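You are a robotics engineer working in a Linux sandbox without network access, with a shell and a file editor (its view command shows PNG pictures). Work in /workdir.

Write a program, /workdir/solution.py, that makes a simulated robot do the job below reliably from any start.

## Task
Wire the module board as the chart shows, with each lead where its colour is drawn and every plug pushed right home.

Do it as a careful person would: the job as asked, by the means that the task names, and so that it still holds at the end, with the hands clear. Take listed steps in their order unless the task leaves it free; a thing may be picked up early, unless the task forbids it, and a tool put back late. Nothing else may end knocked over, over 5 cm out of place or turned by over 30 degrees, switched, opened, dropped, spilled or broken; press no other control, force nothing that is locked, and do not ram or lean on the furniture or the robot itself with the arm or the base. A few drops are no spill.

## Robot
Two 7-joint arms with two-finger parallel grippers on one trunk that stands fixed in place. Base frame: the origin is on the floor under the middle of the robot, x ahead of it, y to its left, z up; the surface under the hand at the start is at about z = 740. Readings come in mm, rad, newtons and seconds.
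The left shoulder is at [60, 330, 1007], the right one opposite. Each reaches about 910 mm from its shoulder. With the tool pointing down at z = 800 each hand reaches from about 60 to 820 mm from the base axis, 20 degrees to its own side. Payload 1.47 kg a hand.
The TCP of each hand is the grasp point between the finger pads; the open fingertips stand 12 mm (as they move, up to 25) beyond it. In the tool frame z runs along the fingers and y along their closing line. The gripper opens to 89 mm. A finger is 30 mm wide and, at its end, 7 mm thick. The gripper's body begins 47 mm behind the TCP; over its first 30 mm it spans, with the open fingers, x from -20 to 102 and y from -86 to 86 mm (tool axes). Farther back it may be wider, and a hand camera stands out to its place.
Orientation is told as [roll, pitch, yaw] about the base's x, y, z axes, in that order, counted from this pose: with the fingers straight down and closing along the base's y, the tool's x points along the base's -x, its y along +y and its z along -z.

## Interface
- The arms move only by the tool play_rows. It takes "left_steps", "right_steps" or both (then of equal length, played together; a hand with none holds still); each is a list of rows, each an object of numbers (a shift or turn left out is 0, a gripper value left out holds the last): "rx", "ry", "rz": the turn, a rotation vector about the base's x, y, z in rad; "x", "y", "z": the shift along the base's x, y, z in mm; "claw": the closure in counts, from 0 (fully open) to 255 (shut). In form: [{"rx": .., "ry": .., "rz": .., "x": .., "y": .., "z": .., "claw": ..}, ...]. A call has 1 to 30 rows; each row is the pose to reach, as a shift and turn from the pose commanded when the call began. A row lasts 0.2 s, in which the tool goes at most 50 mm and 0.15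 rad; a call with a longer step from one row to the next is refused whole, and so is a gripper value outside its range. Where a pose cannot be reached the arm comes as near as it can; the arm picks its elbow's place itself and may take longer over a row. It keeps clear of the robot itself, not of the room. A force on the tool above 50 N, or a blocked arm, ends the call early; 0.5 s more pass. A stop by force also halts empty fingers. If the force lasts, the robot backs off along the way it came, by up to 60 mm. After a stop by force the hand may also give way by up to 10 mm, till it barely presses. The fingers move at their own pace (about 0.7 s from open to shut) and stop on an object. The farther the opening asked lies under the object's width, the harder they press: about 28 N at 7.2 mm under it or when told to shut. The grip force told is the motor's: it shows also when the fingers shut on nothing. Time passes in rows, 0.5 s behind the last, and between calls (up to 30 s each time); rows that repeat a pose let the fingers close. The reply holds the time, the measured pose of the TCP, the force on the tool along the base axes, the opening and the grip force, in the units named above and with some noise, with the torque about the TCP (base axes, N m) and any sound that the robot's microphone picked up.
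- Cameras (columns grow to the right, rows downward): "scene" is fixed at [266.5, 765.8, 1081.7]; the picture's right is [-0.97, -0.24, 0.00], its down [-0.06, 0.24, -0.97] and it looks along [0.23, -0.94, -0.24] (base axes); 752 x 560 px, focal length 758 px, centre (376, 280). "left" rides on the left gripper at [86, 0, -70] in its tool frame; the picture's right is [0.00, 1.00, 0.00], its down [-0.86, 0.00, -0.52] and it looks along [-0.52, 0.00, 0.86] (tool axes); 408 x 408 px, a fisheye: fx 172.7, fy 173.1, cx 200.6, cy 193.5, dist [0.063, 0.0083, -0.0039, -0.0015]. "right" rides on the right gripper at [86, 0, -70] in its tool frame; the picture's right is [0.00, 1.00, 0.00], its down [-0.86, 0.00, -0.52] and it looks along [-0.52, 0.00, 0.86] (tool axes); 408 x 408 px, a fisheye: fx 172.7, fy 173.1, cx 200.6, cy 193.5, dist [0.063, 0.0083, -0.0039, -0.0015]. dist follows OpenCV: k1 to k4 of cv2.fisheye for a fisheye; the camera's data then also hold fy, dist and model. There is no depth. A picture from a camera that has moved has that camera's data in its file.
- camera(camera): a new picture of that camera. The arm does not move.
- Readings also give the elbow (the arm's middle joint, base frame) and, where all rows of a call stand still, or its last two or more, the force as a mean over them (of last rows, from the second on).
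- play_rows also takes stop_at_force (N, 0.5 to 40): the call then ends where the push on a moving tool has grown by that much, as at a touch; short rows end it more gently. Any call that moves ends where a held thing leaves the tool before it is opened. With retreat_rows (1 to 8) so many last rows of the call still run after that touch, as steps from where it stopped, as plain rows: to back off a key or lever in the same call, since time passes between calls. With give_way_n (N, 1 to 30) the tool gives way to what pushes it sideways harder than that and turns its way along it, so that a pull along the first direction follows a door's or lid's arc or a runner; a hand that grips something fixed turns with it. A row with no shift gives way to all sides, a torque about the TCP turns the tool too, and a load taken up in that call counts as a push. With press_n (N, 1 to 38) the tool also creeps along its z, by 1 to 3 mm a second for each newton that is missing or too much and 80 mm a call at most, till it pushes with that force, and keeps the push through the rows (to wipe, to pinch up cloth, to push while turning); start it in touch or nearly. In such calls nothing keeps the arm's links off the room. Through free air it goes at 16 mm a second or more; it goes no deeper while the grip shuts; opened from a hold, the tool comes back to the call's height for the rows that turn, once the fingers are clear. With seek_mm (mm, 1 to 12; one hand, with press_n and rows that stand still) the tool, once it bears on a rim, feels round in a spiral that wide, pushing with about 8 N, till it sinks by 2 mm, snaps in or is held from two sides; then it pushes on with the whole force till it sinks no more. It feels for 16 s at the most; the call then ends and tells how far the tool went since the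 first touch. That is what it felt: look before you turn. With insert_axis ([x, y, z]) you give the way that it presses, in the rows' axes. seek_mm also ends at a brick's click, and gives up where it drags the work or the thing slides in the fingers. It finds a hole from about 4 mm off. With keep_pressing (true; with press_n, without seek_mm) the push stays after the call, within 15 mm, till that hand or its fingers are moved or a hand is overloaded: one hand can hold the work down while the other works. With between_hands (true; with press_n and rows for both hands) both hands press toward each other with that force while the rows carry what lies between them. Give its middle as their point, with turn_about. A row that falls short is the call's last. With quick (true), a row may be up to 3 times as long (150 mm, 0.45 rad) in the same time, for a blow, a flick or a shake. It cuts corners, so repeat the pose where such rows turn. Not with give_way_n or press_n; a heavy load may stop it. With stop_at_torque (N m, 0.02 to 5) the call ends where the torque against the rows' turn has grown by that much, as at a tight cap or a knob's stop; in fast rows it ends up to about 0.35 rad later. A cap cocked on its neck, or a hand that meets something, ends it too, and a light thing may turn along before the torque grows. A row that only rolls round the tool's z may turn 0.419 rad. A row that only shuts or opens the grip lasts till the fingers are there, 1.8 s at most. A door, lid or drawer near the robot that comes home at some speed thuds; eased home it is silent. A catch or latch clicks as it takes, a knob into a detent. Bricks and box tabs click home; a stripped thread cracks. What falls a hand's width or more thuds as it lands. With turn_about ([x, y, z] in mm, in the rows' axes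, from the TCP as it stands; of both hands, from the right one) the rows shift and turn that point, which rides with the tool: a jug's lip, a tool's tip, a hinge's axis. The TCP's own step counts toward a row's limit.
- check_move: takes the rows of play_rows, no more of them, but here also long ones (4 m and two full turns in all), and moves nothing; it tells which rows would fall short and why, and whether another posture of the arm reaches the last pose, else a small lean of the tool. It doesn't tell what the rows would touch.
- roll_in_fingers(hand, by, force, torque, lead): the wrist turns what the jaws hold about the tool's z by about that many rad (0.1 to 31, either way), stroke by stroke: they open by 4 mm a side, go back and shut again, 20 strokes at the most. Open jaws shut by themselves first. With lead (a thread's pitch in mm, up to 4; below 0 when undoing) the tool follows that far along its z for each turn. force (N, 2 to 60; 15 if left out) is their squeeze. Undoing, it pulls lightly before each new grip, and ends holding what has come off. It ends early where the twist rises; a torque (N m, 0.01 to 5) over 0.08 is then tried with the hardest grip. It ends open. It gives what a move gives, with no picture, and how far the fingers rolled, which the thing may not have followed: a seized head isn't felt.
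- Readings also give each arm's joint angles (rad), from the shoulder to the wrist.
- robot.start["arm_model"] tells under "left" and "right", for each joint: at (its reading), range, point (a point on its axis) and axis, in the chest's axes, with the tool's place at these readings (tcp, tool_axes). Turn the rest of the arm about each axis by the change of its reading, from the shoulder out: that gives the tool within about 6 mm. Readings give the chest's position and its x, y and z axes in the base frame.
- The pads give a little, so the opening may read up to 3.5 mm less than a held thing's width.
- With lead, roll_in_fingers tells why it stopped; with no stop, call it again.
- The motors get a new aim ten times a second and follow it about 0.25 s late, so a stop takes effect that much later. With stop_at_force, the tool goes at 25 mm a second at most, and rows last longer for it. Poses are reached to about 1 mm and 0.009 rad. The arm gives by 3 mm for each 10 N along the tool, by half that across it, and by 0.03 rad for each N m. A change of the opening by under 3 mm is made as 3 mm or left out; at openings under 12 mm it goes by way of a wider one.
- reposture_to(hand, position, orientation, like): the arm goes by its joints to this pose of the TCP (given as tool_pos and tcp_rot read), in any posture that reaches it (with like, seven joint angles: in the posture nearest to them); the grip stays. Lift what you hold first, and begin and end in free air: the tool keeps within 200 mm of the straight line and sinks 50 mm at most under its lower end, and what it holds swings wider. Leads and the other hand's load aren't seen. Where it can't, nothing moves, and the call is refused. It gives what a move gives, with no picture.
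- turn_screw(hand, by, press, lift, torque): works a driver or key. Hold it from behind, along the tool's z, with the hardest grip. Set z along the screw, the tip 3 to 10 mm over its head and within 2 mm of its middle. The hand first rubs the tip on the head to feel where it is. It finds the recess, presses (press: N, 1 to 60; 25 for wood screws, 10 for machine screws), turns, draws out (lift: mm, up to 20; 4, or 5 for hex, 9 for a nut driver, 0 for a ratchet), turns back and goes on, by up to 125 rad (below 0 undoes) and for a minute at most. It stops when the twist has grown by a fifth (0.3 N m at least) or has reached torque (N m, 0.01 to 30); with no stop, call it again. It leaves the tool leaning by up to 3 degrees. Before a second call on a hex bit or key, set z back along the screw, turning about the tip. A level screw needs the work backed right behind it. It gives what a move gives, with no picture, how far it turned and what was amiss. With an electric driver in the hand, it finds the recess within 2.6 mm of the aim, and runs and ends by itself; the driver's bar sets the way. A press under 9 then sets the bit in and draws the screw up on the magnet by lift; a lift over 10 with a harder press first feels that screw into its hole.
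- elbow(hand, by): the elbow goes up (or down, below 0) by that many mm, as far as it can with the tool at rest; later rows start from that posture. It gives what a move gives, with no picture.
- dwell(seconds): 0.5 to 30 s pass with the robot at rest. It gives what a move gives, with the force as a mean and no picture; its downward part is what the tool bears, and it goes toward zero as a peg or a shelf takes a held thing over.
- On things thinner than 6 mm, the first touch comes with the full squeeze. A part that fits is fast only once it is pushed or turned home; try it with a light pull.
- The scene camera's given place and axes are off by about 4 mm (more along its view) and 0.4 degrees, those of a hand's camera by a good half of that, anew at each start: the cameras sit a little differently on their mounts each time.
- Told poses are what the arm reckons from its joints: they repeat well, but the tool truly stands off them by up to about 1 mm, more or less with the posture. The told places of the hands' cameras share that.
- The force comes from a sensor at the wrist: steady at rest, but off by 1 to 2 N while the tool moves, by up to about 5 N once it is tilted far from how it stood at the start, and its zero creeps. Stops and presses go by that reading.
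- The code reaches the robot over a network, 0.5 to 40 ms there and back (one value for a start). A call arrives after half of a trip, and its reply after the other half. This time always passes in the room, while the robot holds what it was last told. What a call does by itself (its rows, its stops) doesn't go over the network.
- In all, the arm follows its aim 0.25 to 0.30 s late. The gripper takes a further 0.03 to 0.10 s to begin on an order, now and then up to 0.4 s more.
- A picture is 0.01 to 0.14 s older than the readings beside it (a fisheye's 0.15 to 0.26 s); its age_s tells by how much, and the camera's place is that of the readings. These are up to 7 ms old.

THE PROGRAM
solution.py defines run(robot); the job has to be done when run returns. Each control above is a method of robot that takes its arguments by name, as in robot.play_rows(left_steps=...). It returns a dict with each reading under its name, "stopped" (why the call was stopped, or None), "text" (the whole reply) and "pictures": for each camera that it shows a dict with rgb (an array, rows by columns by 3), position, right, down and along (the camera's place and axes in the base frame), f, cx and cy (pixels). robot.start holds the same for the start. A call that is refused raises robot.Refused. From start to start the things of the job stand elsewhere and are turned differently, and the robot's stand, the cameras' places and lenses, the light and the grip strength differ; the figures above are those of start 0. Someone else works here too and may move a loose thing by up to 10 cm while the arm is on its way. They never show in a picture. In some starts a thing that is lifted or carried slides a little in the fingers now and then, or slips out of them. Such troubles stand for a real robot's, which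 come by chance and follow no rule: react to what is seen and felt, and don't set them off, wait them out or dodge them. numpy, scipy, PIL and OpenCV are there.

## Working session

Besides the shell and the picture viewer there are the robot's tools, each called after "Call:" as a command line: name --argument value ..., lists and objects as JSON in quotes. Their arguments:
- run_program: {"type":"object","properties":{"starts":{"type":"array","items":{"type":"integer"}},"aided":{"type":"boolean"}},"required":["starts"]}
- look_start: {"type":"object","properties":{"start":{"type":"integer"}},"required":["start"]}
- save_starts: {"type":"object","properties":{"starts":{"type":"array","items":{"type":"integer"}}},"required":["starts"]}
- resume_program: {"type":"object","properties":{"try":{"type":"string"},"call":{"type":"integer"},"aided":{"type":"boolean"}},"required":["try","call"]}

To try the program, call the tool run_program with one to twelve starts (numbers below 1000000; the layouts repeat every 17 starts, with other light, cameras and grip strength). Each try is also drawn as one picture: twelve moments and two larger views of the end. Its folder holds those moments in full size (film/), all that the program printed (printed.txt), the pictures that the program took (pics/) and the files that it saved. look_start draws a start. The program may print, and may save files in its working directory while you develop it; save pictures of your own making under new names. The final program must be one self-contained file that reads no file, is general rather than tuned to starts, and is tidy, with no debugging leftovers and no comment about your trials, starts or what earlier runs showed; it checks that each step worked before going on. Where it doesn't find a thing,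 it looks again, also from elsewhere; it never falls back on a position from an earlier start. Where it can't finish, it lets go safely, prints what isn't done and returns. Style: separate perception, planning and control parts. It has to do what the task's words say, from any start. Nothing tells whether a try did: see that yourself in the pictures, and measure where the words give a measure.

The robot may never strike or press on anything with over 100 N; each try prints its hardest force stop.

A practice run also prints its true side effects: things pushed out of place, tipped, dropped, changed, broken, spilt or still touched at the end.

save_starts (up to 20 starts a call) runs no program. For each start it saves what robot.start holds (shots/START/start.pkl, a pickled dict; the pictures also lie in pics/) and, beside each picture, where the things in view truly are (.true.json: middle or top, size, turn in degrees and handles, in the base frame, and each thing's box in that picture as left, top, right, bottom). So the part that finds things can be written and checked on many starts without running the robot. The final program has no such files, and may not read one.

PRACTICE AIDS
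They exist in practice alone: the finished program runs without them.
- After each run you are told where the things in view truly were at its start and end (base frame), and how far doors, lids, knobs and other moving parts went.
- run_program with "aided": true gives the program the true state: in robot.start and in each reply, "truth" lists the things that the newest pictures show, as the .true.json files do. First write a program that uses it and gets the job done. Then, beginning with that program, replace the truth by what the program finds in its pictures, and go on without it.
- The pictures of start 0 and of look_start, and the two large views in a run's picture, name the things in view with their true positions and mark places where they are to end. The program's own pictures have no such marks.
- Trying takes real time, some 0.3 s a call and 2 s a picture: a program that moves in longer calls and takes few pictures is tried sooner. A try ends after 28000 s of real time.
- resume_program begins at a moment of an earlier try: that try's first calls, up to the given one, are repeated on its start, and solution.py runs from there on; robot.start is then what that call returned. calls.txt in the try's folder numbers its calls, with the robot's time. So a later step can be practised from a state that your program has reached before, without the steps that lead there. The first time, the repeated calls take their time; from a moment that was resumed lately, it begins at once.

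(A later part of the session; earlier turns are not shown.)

```bash
cd /workdir && cat src/p2.py
```

```text
# ======================================================================================
# Perception
# ======================================================================================

def sample(image, pixels):
    """The image's values at these (column, row) places; zero outside it."""
    flat = pixels.reshape(-1, 2).astype(np.float32)
    padded = np.resize(flat, (-(-len(flat) // 1024), 1024, 2))
    values = cv2.remap(image, padded, None, cv2.INTER_LINEAR, borderValue=0)
    depth = image.shape[2:]
    return values.reshape(-1, *depth)[:len(flat)].reshape(pixels.shape[:-1] + depth)


def smoothstep(values, low, high):
    return np.clip((values - low) / (high - low), 0, 1).astype(np.float32)


def colour_evidence(rgb, colour, free, span):
    """How surely each white-balanced pixel has this colour; span is the widest black thing."""
    red, green, blue = cv2.split(rgb)
    value = np.maximum(np.maximum(red, green), blue) + 6
    if colour == "black":
        kernel = np.ones((span | 1, span | 1), np.uint8)
        surround = np.where(free, cv2.blur(value, (3, 3)), np.median(value[free]) if free.any() else 1)
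        surround = cv2.morphologyEx(surround.astype(np.float32), cv2.MORPH_CLOSE, kernel)
        chroma = (value - 6 - np.minimum(np.minimum(red, green), blue)) / (value + 20)
        return smoothstep(value / surround, 0.68, 0.42) * smoothstep(chroma, 0.34, 0.22)
    lead, low, high = {"red": (red - np.maximum(green, blue), 0.24, 0.52),
                       "yellow": (np.minimum(red, green) - blue, 0.22, 0.48),
                       "green": (green - np.maximum(red, blue), 0.05, 0.27),
                       "blue": (blue - np.maximum(red, green), 0.08, 0.36)}[colour]
    return smoothstep(lead / value, low, high)


class View:
    """A picture, the camera that took it, and which of its pixels the robot leaves free."""

    def __init__(self, camera, picture, robot_parts=()):
        self.camera = camera
        self.rgb = np.asarray(picture["rgb"], np.float32)
        self.shape = self.rgb.shape[:2]
        self.told = make_pose(picture["position"],
                              np.array([picture[k] for k in ("right", "down", "along")]).T)
        self.pose = self.told
        self.focal = (picture["f"], picture.get("fy", picture["f"]))
        self.centre = (picture["cx"], picture["cy"])
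        self.fisheye = tuple(picture["dist"]) if picture.get("model") == "fisheye" else ()
        self.robot_parts = robot_parts

    def remount(self, error):
        """Correct the camera's told place by a shift and a turn in its own axes."""
        self.pose = self.told @ make_pose(error[:3], rotation(error[3:]))

    def project(self, points):
        local = within(self.pose, points)
        if not self.fisheye:
            return local[..., :2] / np.maximum(local[..., 2:], 1) * self.focal + self.centre
        radius = np.hypot(local[..., 0], local[..., 1]) + 1e-9
        angle = np.minimum(np.arctan2(radius, local[..., 2]), 1.7)
        scale = angle * np.polyval(self.fisheye[::-1] + (1,), angle * angle) / radius
        return local[..., :2] * scale[..., None] * self.focal + self.centre

    def pixel_size(self, point):
        return distance(point, self.pose[:3, 3]) / self.focal[0]

    def covered_by(self, parts, margin):
        """The pixels that convex parts cover, widened by a margin in pixels."""
        mask = np.zeros(self.shape, np.uint8)
        for points in parts:
            ahead = points[within(self.pose, points)[:, 2] > 12]
            if len(ahead) > 2:
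                outline = np.clip(self.project(ahead), -3000, 3000).round().astype(np.int32)
                cv2.fillConvexPoly(mask, cv2.convexHull(outline), 1)
        return cv2.dilate(mask, np.ones((2 * margin + 1,) * 2, np.uint8)) > 0

    def free_pixels(self):
        free = ~self.covered_by(self.robot_parts, 2)
        if self.fisheye:
            rows, columns = np.indices(self.shape)
            free &= np.hypot(columns - self.centre[0], rows - self.centre[1]) < 1.16 * self.focal[0]
        return free.astype(np.float32)

    def flattened(self, plane, xs, ys):
        """The picture laid onto a grid in a pose's x-y plane, and where that grid is in view."""
        x, y = np.meshgrid(xs, ys)
        pixels = self.project(carried(plane, np.dstack([x, y, np.zeros_like(x)])))
        return sample(self.rgb, pixels), sample(self.free_pixels(), pixels) > 0.9


# ---- The board and the cameras' mounts -----------------------------------------------

def find_rings(view, plane, xs, ys):
    """The middles of the dark or coloured socket rings that lie on a 1 mm grid in a plane."""
    flat, seen = view.flattened(plane, xs, ys)
    grey = flat.min(axis=2)
    reach = int(RING_RADIUS) + 4
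    radius = np.hypot(*np.mgrid[-reach:reach + 1, -reach:reach + 1])
    template = smoothstep(radius, RING_RADIUS - 1, RING_RADIUS + 1)
    band = ((radius > 6) & (radius < reach)).astype(np.float32)
    score = np.nan_to_num(cv2.matchTemplate(grey, template, cv2.TM_CCOEFF_NORMED, mask=band))
    score[np.abs(score) > 1.01] = 0
    peaks = (score == cv2.dilate(score, np.ones((21, 21), np.uint8))) & (score > 0.85)
    middles = []
    for j, i in np.argwhere(peaks[1:-1, 1:-1]) + 1:
        window = np.s_[j:j + 2 * reach + 1, i:i + 2 * reach + 1]
        if seen[window][band > 0].all() and grey[window].std() > 0.2 * grey[window].mean():
            di, dj = (0.5 * (a - c) / min(a - 2 * b + c, -1e-6)
                      for a, b, c in (score[j, i - 1:i + 2], score[j - 1:j + 2, i]))
            middles.append([xs[i + reach] + di, ys[j + reach] + dj, 0])
    return carried(plane, np.reshape(middles, (-1, 3)))


def find_board(views):
    """The board's rough pose, or None unless both ends of the socket row are certain."""
    plane = make_pose([0, 0, BENCH_HEIGHT - BENCH])
    rings = np.vstack([find_rings(view, plane, np.arange(430.0, 880), np.arange(-520.0, 520))
                       for view in views])
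    guesses = []
    for ring, socket, heading in itertools.product(rings, SOCKETS, np.arange(-20, 21) * DEG):
        board = aimed(ring - rotation([0, 0, heading]) @ socket, heading)
        misses = distance(carried(board, SOCKETS)[:, None], rings).min(axis=1)
        if max(misses[0], misses[-1]) < 20:
            guesses.append((np.maximum(0, 1 - misses / 25).sum(), board))
    score, board = max(guesses, key=lambda guess: guess[0], default=(0, None))
    return board if score > 5 else None


def sight_sockets(view, board):
    """Which sockets a view shows, and at which pixels."""
    rings = find_rings(view, board, np.arange(-40.0, 41), np.arange(-265.0, 266))
    misses = distance(rings[:, None], carried(board, SOCKETS))
    near = misses.min(axis=1) < 18
    return misses.argmin(axis=1)[near], view.project(rings[near])


def calibrate(views, board, height_spread):
    """The board's exact pose and each camera's mount error, from the sockets in many views."""
    cameras = sorted({view.camera for view in views})
    mount_spread = [2, 2, 4, 0.006, 0.006, 0.006]
    spread = np.r_[50, 50, height_spread, 0.3, np.tile(mount_spread, len(cameras))]
    guess = np.r_[board[:3, 3], heading_of(board), np.zeros(6 * len(cameras))]

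    def unpack(scaled):
        values = guess + scaled * spread
        mounts = dict(zip(cameras, values[4:].reshape(-1, 6)))
        for view in views:
            view.remount(mounts[view.camera])
        return aimed(values[:3], values[3]), mounts

    def misses(scaled):
        sockets = carried(unpack(scaled)[0], SOCKETS)
        seen = [(view.project(sockets[numbers]) - pixels).ravel()
                for view, (numbers, pixels) in zip(views, sightings)]
        return np.concatenate(seen + [0.25 * scaled])

    scaled = np.zeros(len(guess))
    for _ in range(2):
        sightings = [sight_sockets(view, board) for view in views]
        scaled = least_squares(misses, scaled, loss="soft_l1", f_scale=0.3).x
        board, mounts = unpack(scaled)
    useful = Counter(view.camera for view, (numbers, _) in zip(views, sightings) if len(numbers) > 2)
    return board, mounts, useful


def white_of(views, board):
    """A camera's colour cast, from the board's neutral top."""
    spots = carried(board, [(x, y + 16 * side, 0) for _, y, _ in SOCKETS
                            for side in (-1, 1) for x in (-14, 8)])
    colours = []
    for view in views:
        pixels = view.project(spots)
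        colours.append(sample(view.rgb, pixels)[sample(view.free_pixels(), pixels) > 0.9])
    colours = np.vstack(colours)
    bright = colours[colours.sum(axis=1) >= np.median(colours.sum(axis=1))]
    return np.median(bright / bright.mean(axis=1, keepdims=True), axis=0).astype(np.float32)


# ---- The chart -----------------------------------------------------------------------

def read_chart(view, board, white):
    """The colours of the chart's ten socket dots from left to right, or None."""
    sheet = board @ aimed([130, 0, BENCH], 0, -64 * DEG)
    flat, seen = view.flattened(sheet, np.arange(40.0, 400), np.arange(520.0, -520, -1))
    dots = []
    for colour in COLOURS:
        blobs = cv2.GaussianBlur(colour_evidence(flat / white, colour, seen, 31) * seen, None, 3)
        peaks = (blobs == cv2.dilate(blobs, np.ones((15, 15), np.uint8))) & (blobs > 0.65)
        dots += [(blobs[j, i], colour, (j, i)) for j, i in np.argwhere(peaks)]
    dots = sorted(sorted(dots, reverse=True)[:60], key=lambda dot: dot[2][0])
    places = np.array([dot[2] for dot in dots], float)
    rows = []
    for first, last in itertools.combinations(range(len(dots)), 2):
        length, along = distance(places[last], places[first]), unit(places[last] - places[first])
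        if not 200 < length < 520 or along[0] < 0.9:
            continue
        offsets = places[first:last + 1] - places[first]
        members = first + np.flatnonzero(np.abs(offsets @ [along[1], -along[0]]) < 4)
        colours = [dots[k][1] for k in members]
        if sorted(colours) == sorted(2 * COLOURS):
            steps = np.diff(places[members] @ along) + 1e-6
            if np.abs(np.log(np.abs(steps[1:] / steps[:-1]))).max() < 0.3:
                rows.append((sum(dots[k][0] for k in members), tuple(colours)))
    return max(rows)[1] if rows else None


# ---- The plugs -----------------------------------------------------------------------

@lru_cache(maxsize=None)
def board_marks(colour):
    """The parts of the board that could pass for a plug of this colour, in the board's frame."""
    edges = np.linspace(MODULES[0, 1], MODULES[1, 1], 11)
    marks = [circle(0, RING_RADIUS + 1, 12)[:, ::-1] + socket for socket in SOCKETS]
    marks += [block(*RAISED_PARTS[:, 0], a, b, 0, RAISED_PARTS[1, 2], 50)
              for a, b in zip(edges, edges[1:])]
    if colour in ("black", "blue"):
        marks += [block(BASE_PLATE[0, 0], MODULES[0, 0], a, b, BENCH, -2, 50)
                  for a, b in zip(edges, edges[1:])]
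        marks += [block(*MODULES[:, 0], y - 2, y + 2, -3 if abs(y) < 200 else BENCH, -2, 50)
                  for y in edges[::2]]
    return marks


class Sight:
    """What one view shows of one colour, and where the view can tell."""

    def __init__(self, view, colour, white, board, ignore=()):
        self.view = view
        free = view.free_pixels()
        self.value = colour_evidence(view.rgb / white, colour, free > 0, 45 if view.fisheye else 35)
        marks = [carried(board, mark) for mark in board_marks(colour)]
        marks += [carried(plug.pose, part) for plug in ignore for part in PLUG_PARTS]
        self.known = free * ~view.covered_by(marks, 1)
        self.both = np.dstack([self.value * self.known, self.known])

    def at(self, points):
        """Evidence (times its certainty) and certainty at points in space."""
        return np.moveaxis(sample(self.both, self.view.project(points)), -1, 0)

    def weight(self, point):
        """How exactly this view places a thing at this point, per mm."""
        mount_error = 0.5 if self.view.fisheye else 1.5
        return 1 / np.hypot(mount_error, 0.5 * self.view.pixel_size(point))


def likely_middles(sights, board):
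    """Points that look like the inside of a plug's body from every view that shows them."""
    step = 3.0
    x, y = np.meshgrid(*(np.arange(low, high, step) for low, high in WORK_ZONE.T[:2]))
    found = []
    for height in BENCH + BODY_HALF + np.array([0, 6, 13, 20, 28, 36, 45, 55, 67, 80]):
        points = carried(board, np.dstack([x, y, np.full_like(x, height)]))
        shown = np.array([[cv2.GaussianBlur(layer, None, 3.5 / step) for layer in sight.at(points)]
                          for sight in sights])
        lacking = (shown[:, 1] - shown[:, 0]).max(axis=0)
        score = shown[:, 0].sum(axis=0) / (shown[:, 1].sum(axis=0) + 0.3) - 0.5 * lacking
        clear = box_distance(within(board, points), MODULES) > BODY_HALF - 3
        good = clear & (score > 0.36) & (score > cv2.dilate(score, np.ones((5, 5), np.uint8)) - 0.08)
        found.append(np.column_stack([points[good], score[good] - 0.002 * (height - BENCH)]))
    found = np.vstack(found)
    return found[np.argsort(-found[:, 3])[:260], :3]


# Probes on and around a plug: along its axis, across it, and whether the plug is there.
PROBES = np.array([(s, across, 1) for s in (-14, -3, 8) for across in (-4, 4)]
                  + [(s, 0, 1) for s in (-34, -24, 16, 20, 25)]
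                  + [(s, side * across, -1) for side in (-1, 1)
                     for s, across in ((-27, 8), (-12, 13), (6, 13), (22, 9))]
                  + [(35, 0, -1), (39, 0, -1)], float)


def plug_guesses(sights, board, middles):
    """Rough plug poses as (score, middle, heading, pitch), the best first."""
    if not len(middles):
        return []
    angles = np.array([(heading, pitch * DEG) for pitch in (-40, -20, 0, 20, 40, 60, 80)
                       for heading in np.arange(0, 360, 12 / np.cos(pitch * DEG)) * DEG])
    axes = Rotation.from_euler("ZY", angles).apply([1, 0, 0])
    total, weight = np.zeros((2, len(middles), len(axes)))
    for sight in sights:
        across = np.cross(axes, unit(middles - sight.view.pose[:3, 3])[:, None])
        points = (middles[:, None, None] + axes[:, None] * PROBES[:, :1]
                  + unit(across)[:, :, None] * PROBES[:, 1:2])
        value, known = sight.at(points)
        trust = sight.weight(middles)[:, None] * np.linalg.norm(across, axis=-1)
        total += trust * ((2 * value - known) @ PROBES[:, 2])
        weight += trust * (0.7 * known.sum(axis=-1) + 0.3 * len(PROBES))
    height = within(board, middles)[:, 2:] - BENCH - BODY_HALF
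    sunk = np.maximum(0, TIP * np.abs(axes[:, 2]) - 4 - height)
    score = total / weight - 0.02 * sunk - 0.001 * height - 0.05 * np.abs(axes[:, 2])
    best = score.argmax(axis=1)
    return sorted(((score[k, b], middles[k], *angles[b]) for k, b in enumerate(best)),
                  key=lambda guess: -guess[0])


def outline_distance(view, poses, pixels):
    """How many pixels outside the outline of some plugs these pixels are."""
    nearest = np.inf
    for pose, part in itertools.product(poses, PLUG_PARTS):
        corners = view.project(carried(pose, part))
        corners = corners[cv2.convexHull(corners.astype(np.float32), returnPoints=False).ravel()]
        outward = unit(np.roll(corners, -1, axis=0) - corners)[:, ::-1] * [1, -1]
        nearest = np.minimum(nearest, (pixels @ outward.T - (corners * outward).sum(axis=1)).max(axis=1))
    return nearest


class Patch:
    """The pixels of a sight around some plugs, for comparing them with the plugs' outline."""

    def __init__(self, sight, poses):
        view = self.view = sight.view
        middle = poses[0][:3, 3]
        margin = 1.5 + 4 / view.pixel_size(middle)
        corners = view.project(np.vstack([carried(pose, np.vstack(PLUG_PARTS[:3])) for pose in poses]))
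        low = np.clip(corners.min(axis=0) - margin, 0, view.shape[::-1]).astype(int)
        high = np.clip(corners.max(axis=0) + margin + 1, 0, view.shape[::-1]).astype(int)
        pixels = np.mgrid[low[0]:high[0], low[1]:high[1]].reshape(2, -1).T
        near = outline_distance(view, poses, pixels) < margin
        known = sight.known[pixels[:, 1], pixels[:, 0]] > 0
        self.pixels = pixels[near & known]
        self.value = sight.value[self.pixels[:, 1], self.pixels[:, 0]]
        self.shown = len(self.pixels) / max(1, near.sum())
        self.trust = sight.weight(middle)
        self.scale = 0.25 * view.pixel_size(middle) ** 1.5 * self.trust

    def outline(self, poses):
        return 0.5 - 0.5 * np.tanh(outline_distance(self.view, poses, self.pixels) / 1.1)

    def misses(self, poses):
        return self.scale * (self.outline(poses) - self.value)

    def match(self, poses):
        outline = self.outline(poses)
        common = np.minimum(outline, self.value).sum()
        return common / (outline.sum() + 0.5 * (self.value.sum() - common) + 1e-6)


def patches_around(sights, poses):
    return [patch for patch in (Patch(sight, poses) for sight in sights) if patch.shown > 0.15]


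def outline_match(sights, poses):
    """How well plugs in these poses agree with the sights, from 0 to 1."""
    patches = patches_around(sights, poses)
    trust = [patch.trust * patch.shown for patch in patches]
    return np.dot(trust, [patch.match(poses) for patch in patches]) / (sum(trust) + 0.03)


def fit_outline(sights, poses_of, spread):
    """Fit poses_of(values) to the sights, each value being about zero within its spread."""
    scaled = np.zeros(len(spread))
    for _ in range(2):
        patches = patches_around(sights, poses_of(scaled * spread))

        def misses(trial):
            poses = poses_of(trial * spread)
            return np.concatenate([patch.misses(poses) for patch in patches] + [trial])

        scaled = least_squares(misses, scaled, ftol=2e-3, max_nfev=10).x
    poses = poses_of(scaled * spread)
    return poses, outline_match(sights, poses)


def fit_lying(sights, poses):
    """Fit plugs that lie flat by sliding and turning them."""
    return fit_outline(sights, lambda values: [pose @ aimed([x, y, 0], turn) for pose, (x, y, turn)
                                               in zip(poses, values.reshape(-1, 3))],
                       np.tile([8, 8, 0.4], len(poses)))


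def fit_plug(sights, board, middle, heading, pitch):
    """The plug pose near a guess that fits the sights best, and how well it matches them."""
    (pose,), match = fit_outline(
        sights, lambda v: [aimed(middle + v[:3], heading + v[3], pitch + v[4], v[5])],
        np.array([8, 8, 4, 0.4, 0.2, 0.15]))
    resting = board[2, 3] + BENCH + BODY_HALF
    if pose[2, 3] - resting + 0.5 * TIP * abs(pose[2, 0]) < 3:
        (pose,), match = fit_lying(sights, [aimed(np.r_[pose[:2, 3], resting], heading_of(pose))])
    return pose, match


def oddness(board, pose):
    """How much less credible a pose is for floating in the air or having its nose up."""
    x, _, height = within(board, pose[:3, 3])
    floating = height - BENCH - BODY_HALF - TIP * abs(pose[2, 0]) if x < MODULES[0, 0] - 20 else 0
    return 0.12 * smoothstep(floating, 8, 25) + 0.06 * smoothstep(pose[2, 0], 0.05, 0.2)


def fit_either_way(colour, sights, board, middle, heading, pitch):
    """The better of the fits with the nose at the one end or at the other."""
    ahead = fit_plug(sights, board, middle, heading, pitch)
    pose = ahead[0]
    behind = fit_plug(sights, board, carried(pose, [FRONT + REAR, 0, 0]),
                      heading_of(pose) + np.pi, abs(pitch_of(pose)) * (pitch_of(pose) < 0))
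    return max((Plug(colour, pose, match - oddness(board, pose)) for pose, match in (ahead, behind)),
               key=lambda plug: plug.match)


def find_touching(colour, sights, board, middles):
    """Two plugs that lie flat against each other, in the cluster that these points lie in."""
    resting = middles[np.abs(within(board, middles)[:, 2] - BENCH - BODY_HALF) < 1]
    if not len(resting):
        return []
    grid = np.mgrid[-30:31:3, -30:31:3, 0:1].reshape(3, -1).T
    poses = np.array([aimed(resting[0] + offset, heading) for offset in grid
                      for heading in np.arange(0, 360, 12) * DEG])
    inside = PROBES[PROBES[:, 2] > 0, :2]
    points = poses[:, None, :3, 3] + inside @ poses[:, :3, :2].transpose(0, 2, 1)
    score = sum(sight.weight(resting[0]) * (sight.at(points) * [[[2]], [[-1]]]).sum(axis=(0, 2))
                for sight in sights)
    poses = poses[np.argsort(-score)[:200]]
    patches = patches_around(sights, poses)
    if not patches:
        return []
    outlines = np.array([np.concatenate([patch.scale * patch.outline([pose]) for patch in patches])
                         for pose in poses])
    overlap = outlines @ outlines.T
    alone = overlap.diagonal() - 2 * outlines @ np.concatenate([p.scale * p.value for p in patches])
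    misfit = alone + alone[:, None] + 1.2 * overlap
    misfit[distance(poses[:, None, :3, 3], poses[:, :3, 3]) < 11] = np.inf
    pair, match = fit_lying(sights, poses[list(np.unravel_index(misfit.argmin(), misfit.shape))])
    apart = distance(pair[0][:3, 3], pair[1][:3, 3]) > 11
    return [Plug(colour, pose, match) for pose in pair if apart]


def find_plugs(colour, sights, board, count):
    """Up to so many loose plugs of a colour, the surest first."""
    middles = likely_middles(sights, board)
    guesses, plugs = plug_guesses(sights, board, middles), []
    for _ in range(count + 2):
        if not guesses or guesses[0][0] < 0.3 or sum(p.match > 0.75 for p in plugs) >= count:
            break
        _, middle, heading, pitch = guesses[0]
        plug = fit_either_way(colour, sights, board, middle, heading, pitch)
        if plug.match > 0.55 and all(distance(plug.middle, p.middle) > 11 for p in plugs):
            plugs.append(plug)
        taken = np.array([[REAR - 4, -10, -14], [FRONT + 6, 10, 14]])
        guesses = [guess for guess in guesses if distance(guess[1], middle) > 8
                   and box_distance(within(plug.pose, guess[1]), taken) > 0]
    plugs = sorted(plugs, key=lambda plug: -plug.match)[:count]
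    if count == 2 and (len(plugs) < 2 or plugs[1].match < 0.72
                       or distance(plugs[0].middle, plugs[1].middle) < 30):
        pair = find_touching(colour, sights, board, middles)
        if pair and pair[0].match > max([0.7] + [plug.match - 0.02 for plug in plugs]):
            return pair
    return plugs


def fit_standing(sights, home):
    """How far a plug stands proud of its home in a socket, and its match."""
    fits = [fit_outline(sights, lambda v: [shifted(home, v + proud * UP)], np.array([0.4, 0.4, 5]))
            for proud in (0, 6)]
    (pose,), match = max(fits, key=lambda fit: fit[1])
    return pose[2, 3] - home[2, 3], match
```

```bash
cd /workdir && cat src/p3.py
```

```text
# ======================================================================================
# Planning
# ======================================================================================

OPEN, NARROW, ASTRIDE = 30.0, 22.0, 11.0
HELD_GAP, END_WIDTH = 2 * BODY_HALF, 6.0
NOSE_LENGTH = TIP - FRONT
LIFT, HOVER = 45.0, 110.0
# Over the sockets: where a lead held by one plug dangles free, and where it just touches the bench.
DANGLING, TOUCHING = 270.0, 220.0
TIGHTEST_ELBOW = 2.92

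# Ways of gripping with what they cost: the hand's lean over the cord in degrees, and how much
# deeper than the bench would allow the fingers reach at which opening.
LEANS = {30: 0.0, 22: 0.5, 36: 0.9, 14: 1.5}
AWKWARD_LEANS = {**LEANS, 44: 1.5}
MOVING_LEANS = {10: 0.0, 30: 0.3, -10: 0.3, -30: 0.6, -50: 1.0}
REACHES = ((5, OPEN, 0.0), (2.5, OPEN, 0.4), (0, OPEN, 0.8), (5, NARROW, 1.2), (0, NARROW, 2.0))

# What the arms keep off, in the board's frame: the board, the chart and the bench's flanks.
KEEP_OFF = (MODULES, BASE_PLATE, RAISED_PARTS,
            np.array([[-330.0, -2000, -800], [2000, 2000, BENCH]]),
            np.array([[115.0, -450, BENCH], [2000, 450, 260]]),
            np.array([[-330.0, 440, BENCH], [2000, 2000, 40]]),
            np.array([[-2000.0, -2000, -800], [2000, -585, 2000]]))


class Arm:
    """One arm's kinematics."""

    def __init__(self, start, side):
        model = start["arm_model"][side]
        chest = make_pose(start["chest position"], np.array(start["chest axes"]).T)
        self.side, self.sign = side, SIDES[side]
        self.rest = np.array(model["at"])
        self.low, self.high = np.array(model["range"]).T
        self.high[3] = min(self.high[3], TIGHTEST_ELBOW)
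        self.refused = []
        self.pivots = carried(chest, model["point"])
        self.axes = unit(np.array(model["axis"]) @ chest[:3, :3].T)
        tool_axes = Rotation.from_matrix(np.array(model["tool_axes"]).T).as_matrix()
        self.tool = chest @ make_pose(model["tcp"], tool_axes)

    def forward(self, joints):
        """The tool's pose and the joints' pivots and axes in a posture."""
        turn, shift = np.eye(3), np.zeros(3)
        pivots, axes = np.empty((2, 7, 3))
        for i, angle in enumerate(joints - self.rest):
            pivots[i], axes[i] = turn @ self.pivots[i] + shift, turn @ self.axes[i]
            turn = turn @ rotation(angle * self.axes[i])
            shift = pivots[i] - turn @ self.pivots[i]
        return make_pose(shift, turn) @ self.tool, pivots, axes

    def cramp(self, joints, margin):
        """By how much each joint is nearer to its limits than the margin."""
        return joints - np.clip(joints, self.low + margin, self.high - margin)

    def solve(self, tool, seed):
        """A posture near the seed that reaches a pose with the elbow up and in, or None."""
        joints = np.array(seed, float)
        for _ in range(30):
            reached, pivots, axes = self.forward(joints)
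            miss = np.r_[tool[:3, 3] - reached[:3, 3],
                         200 * cv2.Rodrigues(tool[:3, :3] @ reached[:3, :3].T)[0].ravel()]
            cramp = self.cramp(joints, 0.35)
            outboard = max(0, self.sign * (pivots[3, 1] - pivots[0, 1]) - 20)
            elbow = self.sign * np.cross(axes, pivots[3] - pivots)[:, 1] * (np.arange(7) < 3)
            rows = np.vstack([np.cross(axes, reached[:3, 3] - pivots).T, 200 * axes.T,
                              0.05 * elbow * (outboard > 0), 2.5 * np.eye(7)[2],
                              np.diag(12.0 * (cramp != 0)), 1.5 * np.eye(7)])
            wanted = np.r_[miss, -0.05 * outboard, -2.5 * joints[2], -12 * cramp, 1.5 * (seed - joints)]
            step = np.linalg.solve(rows.T @ rows + 4 * np.eye(7), rows.T @ wanted)
            size = np.abs(step).max()
            if size < 0.02:
                reachable = (np.linalg.norm(miss) < 6 and not self.cramp(joints, 0.1).any()
                             and all(np.abs(joints - other).max() > 0.2 for other in self.refused))
                return joints + step if reachable else None
            joints = joints + step * min(1, 0.4 / size)
        return None

    def postures(self, tool):
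        """The elbow-up postures that reach a pose, one for each way round of the wrist."""
        wrist = carried(tool, [0, 0, -250]) - self.pivots[0]
        base = -self.sign * np.arctan2(wrist[1], wrist[0])
        found = []
        for twist in (0.0, -2.0, 2.0):
            seed = np.array([base, 0.3, 0, 2.0, twist, 0.5, 0])
            reached, _, axes = self.forward(seed)
            roll = rotation_vector(tool[:3, :3] @ reached[:3, :3].T) @ axes[6]
            for roll in [roll] + [roll - 2 * np.pi * np.sign(roll)] * int(abs(roll) > 2.3):
                joints = self.solve(tool, np.r_[seed[:6], np.clip(roll, -2.7, 2.7)])
                if joints is not None and all(np.abs(joints - other).max() > 1 for other in found):
                    found.append(joints)
        return found

    def balls(self, joints):
        """Middles and radii of balls that enclose the arm from its elbow to the hand."""
        tool, pivots, _ = self.forward(joints)
        forearm = np.linspace(pivots[3], pivots[4], 6)
        wrist = carried(tool, [[0, 0, -250], [0, 0, -205], [0, 0, -160]])
        return np.vstack([forearm, wrist]), np.array([65, 65, 60, 55, 55, 55, 55, 48, 45.0])


@lru_cache(maxsize=None)
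def hand_points(gap):
    return np.vstack(hand_parts(gap))


def plug_clearance(points, plugs):
    """How far the nearest of these points is from the nearest of these plugs."""
    body = np.array([[REAR, -BODY_HALF, -BODY_HALF], [FRONT, BODY_HALF, BODY_HALF]])
    shaft = np.array([[TAIL, -NOSE_RADIUS, -NOSE_RADIUS], [TIP, NOSE_RADIUS, NOSE_RADIUS]])
    nearest = 100.0
    for plug in plugs:
        local = within(plug.pose, points)
        local = local[np.abs(local).max(axis=1) < 70]
        if len(local):
            nearest = min(nearest, box_distance(local, body).min(), box_distance(local, shaft).min())
    return nearest


@dataclass
class Bench:
    """What is known of the work: the board, the wiring asked for and where the plugs are."""
    board: np.ndarray
    wiring: tuple = ()
    seated: dict = field(default_factory=dict)
    loose: list = field(default_factory=list)
    failed_grasps: list = field(default_factory=list)

    def socket(self, number):
        return carried(self.board, SOCKETS[number])

    def open_sockets(self, colour):
        return [n for n, c in enumerate(self.wiring) if c == colour and n not in self.seated]

    def other_end(self, plug):
        """Where the other plug of this plug's lead is, or None."""
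        return next((other for other in [*self.seated.values(), *self.loose]
                     if other.colour == plug.colour and other is not plug), None)

    def anchored(self, plug):
        """Whether the other plug of this plug's lead is in a socket."""
        return self.other_end(plug) in self.seated.values()

    def home(self, number, facing):
        """The pose of a plug that is home in a socket, turned this far from facing the robot."""
        heading = heading_of(self.board) + facing + np.pi
        return aimed(self.socket(number) + FRONT * UP, heading, np.pi / 2)

    def clearance(self, points, besides=None):
        """How far points are from all that is fixed, but for one plug."""
        local = within(self.board, points)
        standing = [plug for plug in self.seated.values() if plug is not besides]
        return min(plug_clearance(points, standing),
                   *(box_distance(local, box).min() for box in KEEP_OFF))

    def loose_clearance(self, points, besides=None):
        return plug_clearance(points, [plug for plug in self.loose if plug is not besides])


def arm_clearance(bench, arm, joints, obstacles):
    """How far an arm's links are from the bench and from other balls."""
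    middles, radii = arm.balls(joints)
    apart = distance(middles[:, None], obstacles[0]) - radii[:, None] - obstacles[1]
    local = within(bench.board, middles)
    return min(apart.min() - 60, *((box_distance(local, box) - radii).min() for box in KEEP_OFF))


def viewpoint(board, x, y, height, heading, lean, camera_turn):
    """A tool pose over the bench; with a camera turn of 180 degrees the camera is on top."""
    axes = rotation([0, 0, heading * DEG]) @ rotation([0, -lean * DEG, 0]) @ FINGERS_DOWN
    return board @ make_pose([x, y, BENCH + height], axes @ rotation([0, 0, camera_turn * DEG]))


def plan_transit(bench, arm, start, goal, obstacles):
    """Postures that lead the empty hand from one posture to another over everything."""
    cords = np.array([[-70.0, -250, BENCH], [60, 250, 110 if bench.seated else 0]])

    def room(joints):
        hand = carried(arm.forward(joints)[0], hand_points(OPEN)[::3])
        return np.array([bench.clearance(hand), box_distance(within(bench.board, hand), cords).min(),
                         arm_clearance(bench, arm, joints, obstacles)])

    def clear(a, b):
        length = np.abs(b - a).max()
        slack = [8, 30, 8] if length < 0.5 else 5
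        needed = np.minimum([40, 15, 15], np.minimum(room(a), room(b)) - slack)
        between = np.linspace(a, b, int(length / 0.12) + 3)[1:-1]
        return all((room(joints) > needed).all() for joints in between)

    def raised(joints, height):
        return arm.solve(shifted(arm.forward(joints)[0], [-0.3 * height, 0, height]), joints)

    for up, down in ((0, 0), (60, 0), (0, 60), (60, 60), (130, 60), (60, 130), (130, 130), (200, 200)):
        path = [start] + [raised(joints, height) for joints, height in ((start, up), (goal, down))
                          if height] + [goal]
        if all(joints is not None for joints in path) and all(map(clear, path, path[1:])):
            return path[1:]
    return None


def grip_pose(lean, depth=0.0, advance=0.0, flipped=False):
    """The tool's pose in a plug's frame: leaning back over the cord, clear of the plug's front."""
    axes = rotation([0, -lean * DEG, 0]) @ FINGERS_DOWN
    ends = np.array([[x, 0, FINGER_END] for x in (-FINGER_HALF_WIDTH, FINGER_HALF_WIDTH)]) @ axes.T
    position = [FRONT - 3 - 0.3 * depth + advance - ends[:, 0].max(), 0,
                2 - BODY_HALF - depth - ends[:, 2].min()]
    return make_pose(position, axes @ rotation([0, 0, np.pi * flipped]))


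@dataclass(eq=False)
class Grasp:
    """A way to take a plug; frame is the plug's pose as the closing jaws will leave it."""
    plug: Plug
    frame: np.ndarray
    grip: np.ndarray
    opening: float
    cost: float = 0.0
    width: float = HELD_GAP

    @property
    def way_out(self):
        return UP if self.width == END_WIDTH else unit(self.frame[:3, 2] + 0.5 * UP)

    def tool(self, standoff=0.0):
        return shifted(self.frame @ self.grip, standoff * self.way_out)


@dataclass(eq=False)
class Job:
    """One plug's way into a socket, or to a better place on the bench if socket is None."""
    grasp: Grasp
    side: str
    socket: int
    goal: np.ndarray
    turn: float
    cost: float
    route: list = None

    @property
    def plug(self):
        return self.grasp.plug


def grasp_cost(bench, grasp, wedging=1.0):
    """How tight or unpromising a grasp is, or None if the hand would hit something."""
    tool = grasp.tool()
    hand = carried(tool, hand_points(grasp.opening))
    if bench.clearance(hand, grasp.plug) < 1.5:
        return None
    swept = np.vstack([hand + standoff * grasp.way_out for standoff in (3, 20, 40)])
    fixed, loose = bench.clearance(swept, grasp.plug), bench.loose_clearance(swept, grasp.plug)
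    if fixed < 2.5 or loose < -wedging:
        return None
    repeats = sum(distance(tool[:3, 3], failed[:3, 3]) < 20 and np.trace(tool[:3, :3].T @ failed[:3, :3]) > 2.9
                  for failed in bench.failed_grasps)
    return max(0, 4.5 - fixed) + max(0, 4 - loose) + 2.5 * repeats


def find_grasps(bench, plug, leans, awkward):
    """The clear grasps of a plug; awkward ones are rolled, nearer the nose or camera forward."""
    level = aimed(plug.middle, heading_of(plug.pose), pitch_of(plug.pose))
    frames = [level @ aimed([0, 0, 0], 0, 0, roll * DEG) for roll in range(0, 360 if awkward else 1, 20)]
    frames = [frame for frame in frames if abs(frame[2, 1]) < 0.4 and frame[2, 2] > -0.2]
    variants = ((0, False), (7, False), (0, True), (7, True)) if awkward else ((0, False),)
    grasps = []
    for frame, lean, (advance, flipped) in itertools.product(frames, leans, variants):
        options = []
        for depth, opening, cost in REACHES:
            grasp = Grasp(plug, frame, grip_pose(lean, depth, advance, flipped), opening)
            tightness = grasp_cost(bench, grasp)
            if tightness is not None:
                grasp.cost = (cost + tightness + leans[lean] + 3 * abs(frame[2, 1])
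                              + 0.4 * advance + 1.5 * flipped)
                options.append(grasp)
                if tightness == 0:
                    break
        grasps += sorted(options, key=lambda option: option.cost)[:1]
    return sorted(grasps, key=lambda grasp: grasp.cost)[:60]


def end_grasps(bench, plug):
    """The upright grasps of a plug's nose or boot, for which a finger may wedge a neighbour aside."""
    frame = aimed(plug.middle, heading_of(plug.pose), pitch_of(plug.pose))
    aside = FINGER_HALF_WIDTH + 1.5 + BODY_HALF * abs(frame[2, 0])
    grasps = []
    for shoulder, flipped, opening in itertools.product((FRONT, REAR), (False, True), (13, 17)):
        level = aimed(carried(frame, [shoulder, 0, 0]), heading_of(frame))
        down = min(9, within(bench.board, level[:3, 3])[2] - BENCH - 2)
        tool = level @ make_pose([np.sign(shoulder) * aside, 0, FINGER_END - down],
                                 FINGERS_DOWN @ rotation([0, 0, np.pi * flipped]))
        grasp = Grasp(plug, frame, np.linalg.inv(frame) @ tool, opening, width=END_WIDTH)
        tightness = grasp_cost(bench, grasp, wedging=4.0)
        if tightness is not None:
            grasps.append(replace(grasp, cost=4 + 0.5 * tightness + 0.5 * flipped + (opening < 15)))
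    return grasps


def jobs_toward(bench, grasp, socket, goal, cost):
    """The jobs that take a grasped plug to a goal, with either hand and either way round."""
    def tail_heading(frame):
        return np.arctan2(frame[0, 1], -frame[1, 1])

    tail, other = wrap(tail_heading(grasp.frame)), bench.other_end(grasp.plug)
    if other is not None:
        toward = other.middle - grasp.plug.middle
        bearing = np.arctan2(toward[1], toward[0])
        tail = bearing + wrap(tail - bearing)
    easy = tail_heading(goal) - tail
    for turn, twisting in ((easy, 0), (easy - 2 * np.pi * np.sign(easy), 4 * bench.anchored(grasp.plug))):
        if abs(turn) < 235 * DEG:
            for side, sign in SIDES.items():
                reaching = max(0, -sign * (goal[1, 3] + grasp.frame[1, 3]) / 2) / 150
                yield Job(grasp, side, socket, goal, turn,
                          grasp.cost + cost + twisting + abs(turn) / 2 + reaching)


def insertion_jobs(bench, plug, grasps, sockets):
    """The ways to take a plug to one of these sockets."""
    for grasp, socket, facing in itertools.product(grasps, sockets, (0, 15, -15, 30, -30)):
        goal = bench.home(socket, facing * DEG)
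        hand = carried(goal @ grasp.grip, hand_points(OPEN))
        room = min(bench.clearance(hand + 9 * UP, plug) - 1, bench.loose_clearance(hand, plug) + 3)
        if room >= 2.5:
            cost = (max(0, 8 - room) / 2 + abs(facing * DEG) + 2 * (bench.other_end(plug) is None)
                    + abs(goal[1, 3] - plug.middle[1]) / 200)
            yield from jobs_toward(bench, grasp, socket, goal, cost)


def clearing_jobs(bench, plug, grasps):
    """The ways to lay a plug down on the open bench."""
    here = within(bench.board, plug.middle)
    x = -125 if bench.anchored(plug) else -200
    for y in np.clip(here[1], -180, 180) + np.array([0, -60, 60]):
        place = carried(bench.board, [x, y, BENCH + BODY_HALF + 5])
        if bench.anchored(plug) and distance(place, bench.other_end(plug).middle) > 0.7 * CORD_LENGTH:
            continue
        crowding = max(0, 45 - bench.loose_clearance(place[None], plug)) / 8
        for grasp, heading in itertools.product(sorted(grasps, key=lambda grasp: grasp.cost)[:12],
                                                np.array([180, 135, -135, 0]) * DEG):
            goal = aimed(place, heading_of(bench.board) + heading)
            if bench.clearance(carried(goal @ grasp.grip, hand_points(OPEN)), plug) > 1:
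                yield from jobs_toward(bench, grasp, None, goal, crowding + abs(y - here[1]) / 100)


def socket_grasps(plug):
    """The grasps of a plug that stands in a socket, with room to press it further."""
    return [Grasp(plug, plug.pose, grip_pose(lean, 5, -5), NARROW + 4, cost) for lean, cost in LEANS.items()]


def gauge_pose(plug):
    """The tool's pose with the fingertips astride a standing plug's boot, on its rear shoulder."""
    axes = grip_pose(30)[:3, :3]
    return plug.pose @ make_pose([REAR, 0, -1] - axes @ [-FINGER_HALF_WIDTH, 0, FINGER_END], axes)


def sweep_poses(bench, start, goal, places, sense=0.0):
    """Poses at these places in the board's frame that turn evenly from start to goal, in this sense."""
    turn = rotation_vector(goal[:3, :3] @ start[:3, :3].T)
    if abs(sense) > np.pi / 2 and turn[2] * sense < 0:
        turn -= 2 * np.pi * unit(turn)
    return [make_pose(carried(bench.board, place), rotation(turn * k / len(places)) @ start[:3, :3])
            for k, place in enumerate(places, 1)]


def dangling_poses(bench, job, first, last):
    """A lead's first plug is carried so high that the other one dangles, and lands clear of the board."""
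    mate = next(n for n, colour in enumerate(bench.wiring) if colour == job.plug.colour and n != job.socket)
    x, y = max(-260, 385 - bench.board[0, 3]), last[1] + 40 * np.sign(SOCKETS[mate, 1] - last[1])
    over = [np.clip(first[0], x, -150), first[1], DANGLING]
    slanted = job.goal @ aimed([0, 0, 0], 0, -60 * DEG)
    rising = [*np.linspace(first, over, 4)[1:], *np.linspace(over, [x, y, DANGLING], 3)[1:]]
    landing = np.linspace([x, y, TOUCHING], last, 4)
    return (sweep_poses(bench, job.grasp.frame, slanted, rising, job.turn)
            + sweep_poses(bench, slanted, slanted, landing[:1])
            + sweep_poses(bench, slanted, job.goal, landing[1:]))


def carry_poses(bench, job):
    """The plug's poses from just lifted to just over its goal; it is turned away from the board."""
    start, goal = job.grasp.frame, job.goal
    lifted = shifted(start, LIFT * (UP if job.plug in bench.seated.values() else job.grasp.way_out))
    first, last = within(bench.board, [lifted[:3, 3], goal[:3, 3]])
    before, over = np.array([-55, last[1], 62]), shifted(goal, (NOSE_LENGTH + 16) * UP)
    if job.socket is not None and not bench.anchored(job.plug):
        return [lifted, *dangling_poses(bench, job, first, before), over]
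    turned = np.array([min(first[0], -120), (first[1] + last[1]) / 2, max(first[2], 45)])
    shares = np.linspace(0, 1.5, max(4, int(abs(job.turn) / 0.7) + 2))[1:, None].clip(0, 1)
    poses = [lifted, *sweep_poses(bench, start, goal, first + shares * (turned - first), job.turn)]
    if job.socket is None:
        return [*poses, shifted(goal, 25 * UP)]
    return [*poses, *sweep_poses(bench, goal, goal, [before]), over]


def follow(bench, arm, tools, joints, obstacles):
    """The postures that lead through these poses, each with its strain, or None."""
    steps = []
    for tool in tools:
        before, joints = joints, arm.solve(tool, joints)
        if joints is None or np.abs(joints - before).max() > 1.3:
            return None
        room = arm_clearance(bench, arm, joints, obstacles)
        if room < 5:
            return None
        steps.append((joints, 8 * np.sum(arm.cramp(joints, 0.6) ** 2) + max(0, 40 - room) / 15
                      + 1.2 * joints[2] ** 2 + np.abs(joints - before).max() ** 2))
    return steps


def rehearse(bench, arm, job, obstacles):
    """The job with its route (tool poses and postures from grasp to goal) and full cost, or None."""
    tools = [pose @ job.grasp.grip for pose in [job.grasp.frame, *carry_poses(bench, job), job.goal]]
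    if min(bench.clearance(carried(tool, hand_points(HELD_GAP)), job.plug) for tool in tools[1:-1]) < 6:
        return None
    rehearsed = []
    for joints in arm.postures(tools[-1]):
        steps = follow(bench, arm, tools[::-1], joints, obstacles)
        if steps and arm.solve(job.grasp.tool(HOVER), steps[-2][0]) is not None:
            postures, strain = zip(*steps[::-1])
            rehearsed.append(replace(job, route=list(zip(tools, postures)),
                                     cost=job.cost + np.mean(strain) + (strain[0] + strain[-1]) / 2))
    return min(rehearsed, key=lambda job: job.cost, default=None)


def cheapest(bench, arms, jobs):
    """The cheapest of these jobs that passes its rehearsal, or None."""
    best = None
    for count, job in enumerate(sorted(jobs, key=lambda job: job.cost)[:400]):
        if best is not None and (job.cost > best.cost - 0.8 or count > 100):
            break
        job = rehearse(bench, arms[job.side], job, park_balls(arms[OTHER_SIDE[job.side]]))
        if job is not None and (best is None or job.cost < best.cost):
            best = job
    return best


def park_pose(side):
    return viewpoint(np.eye(4), 400, SIDES[side] * 340, 1100 - BENCH, 0, 20, 180)


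@lru_cache(maxsize=None)
def park_balls(arm):
    return arm.balls(arm.postures(park_pose(arm.side))[0])
```

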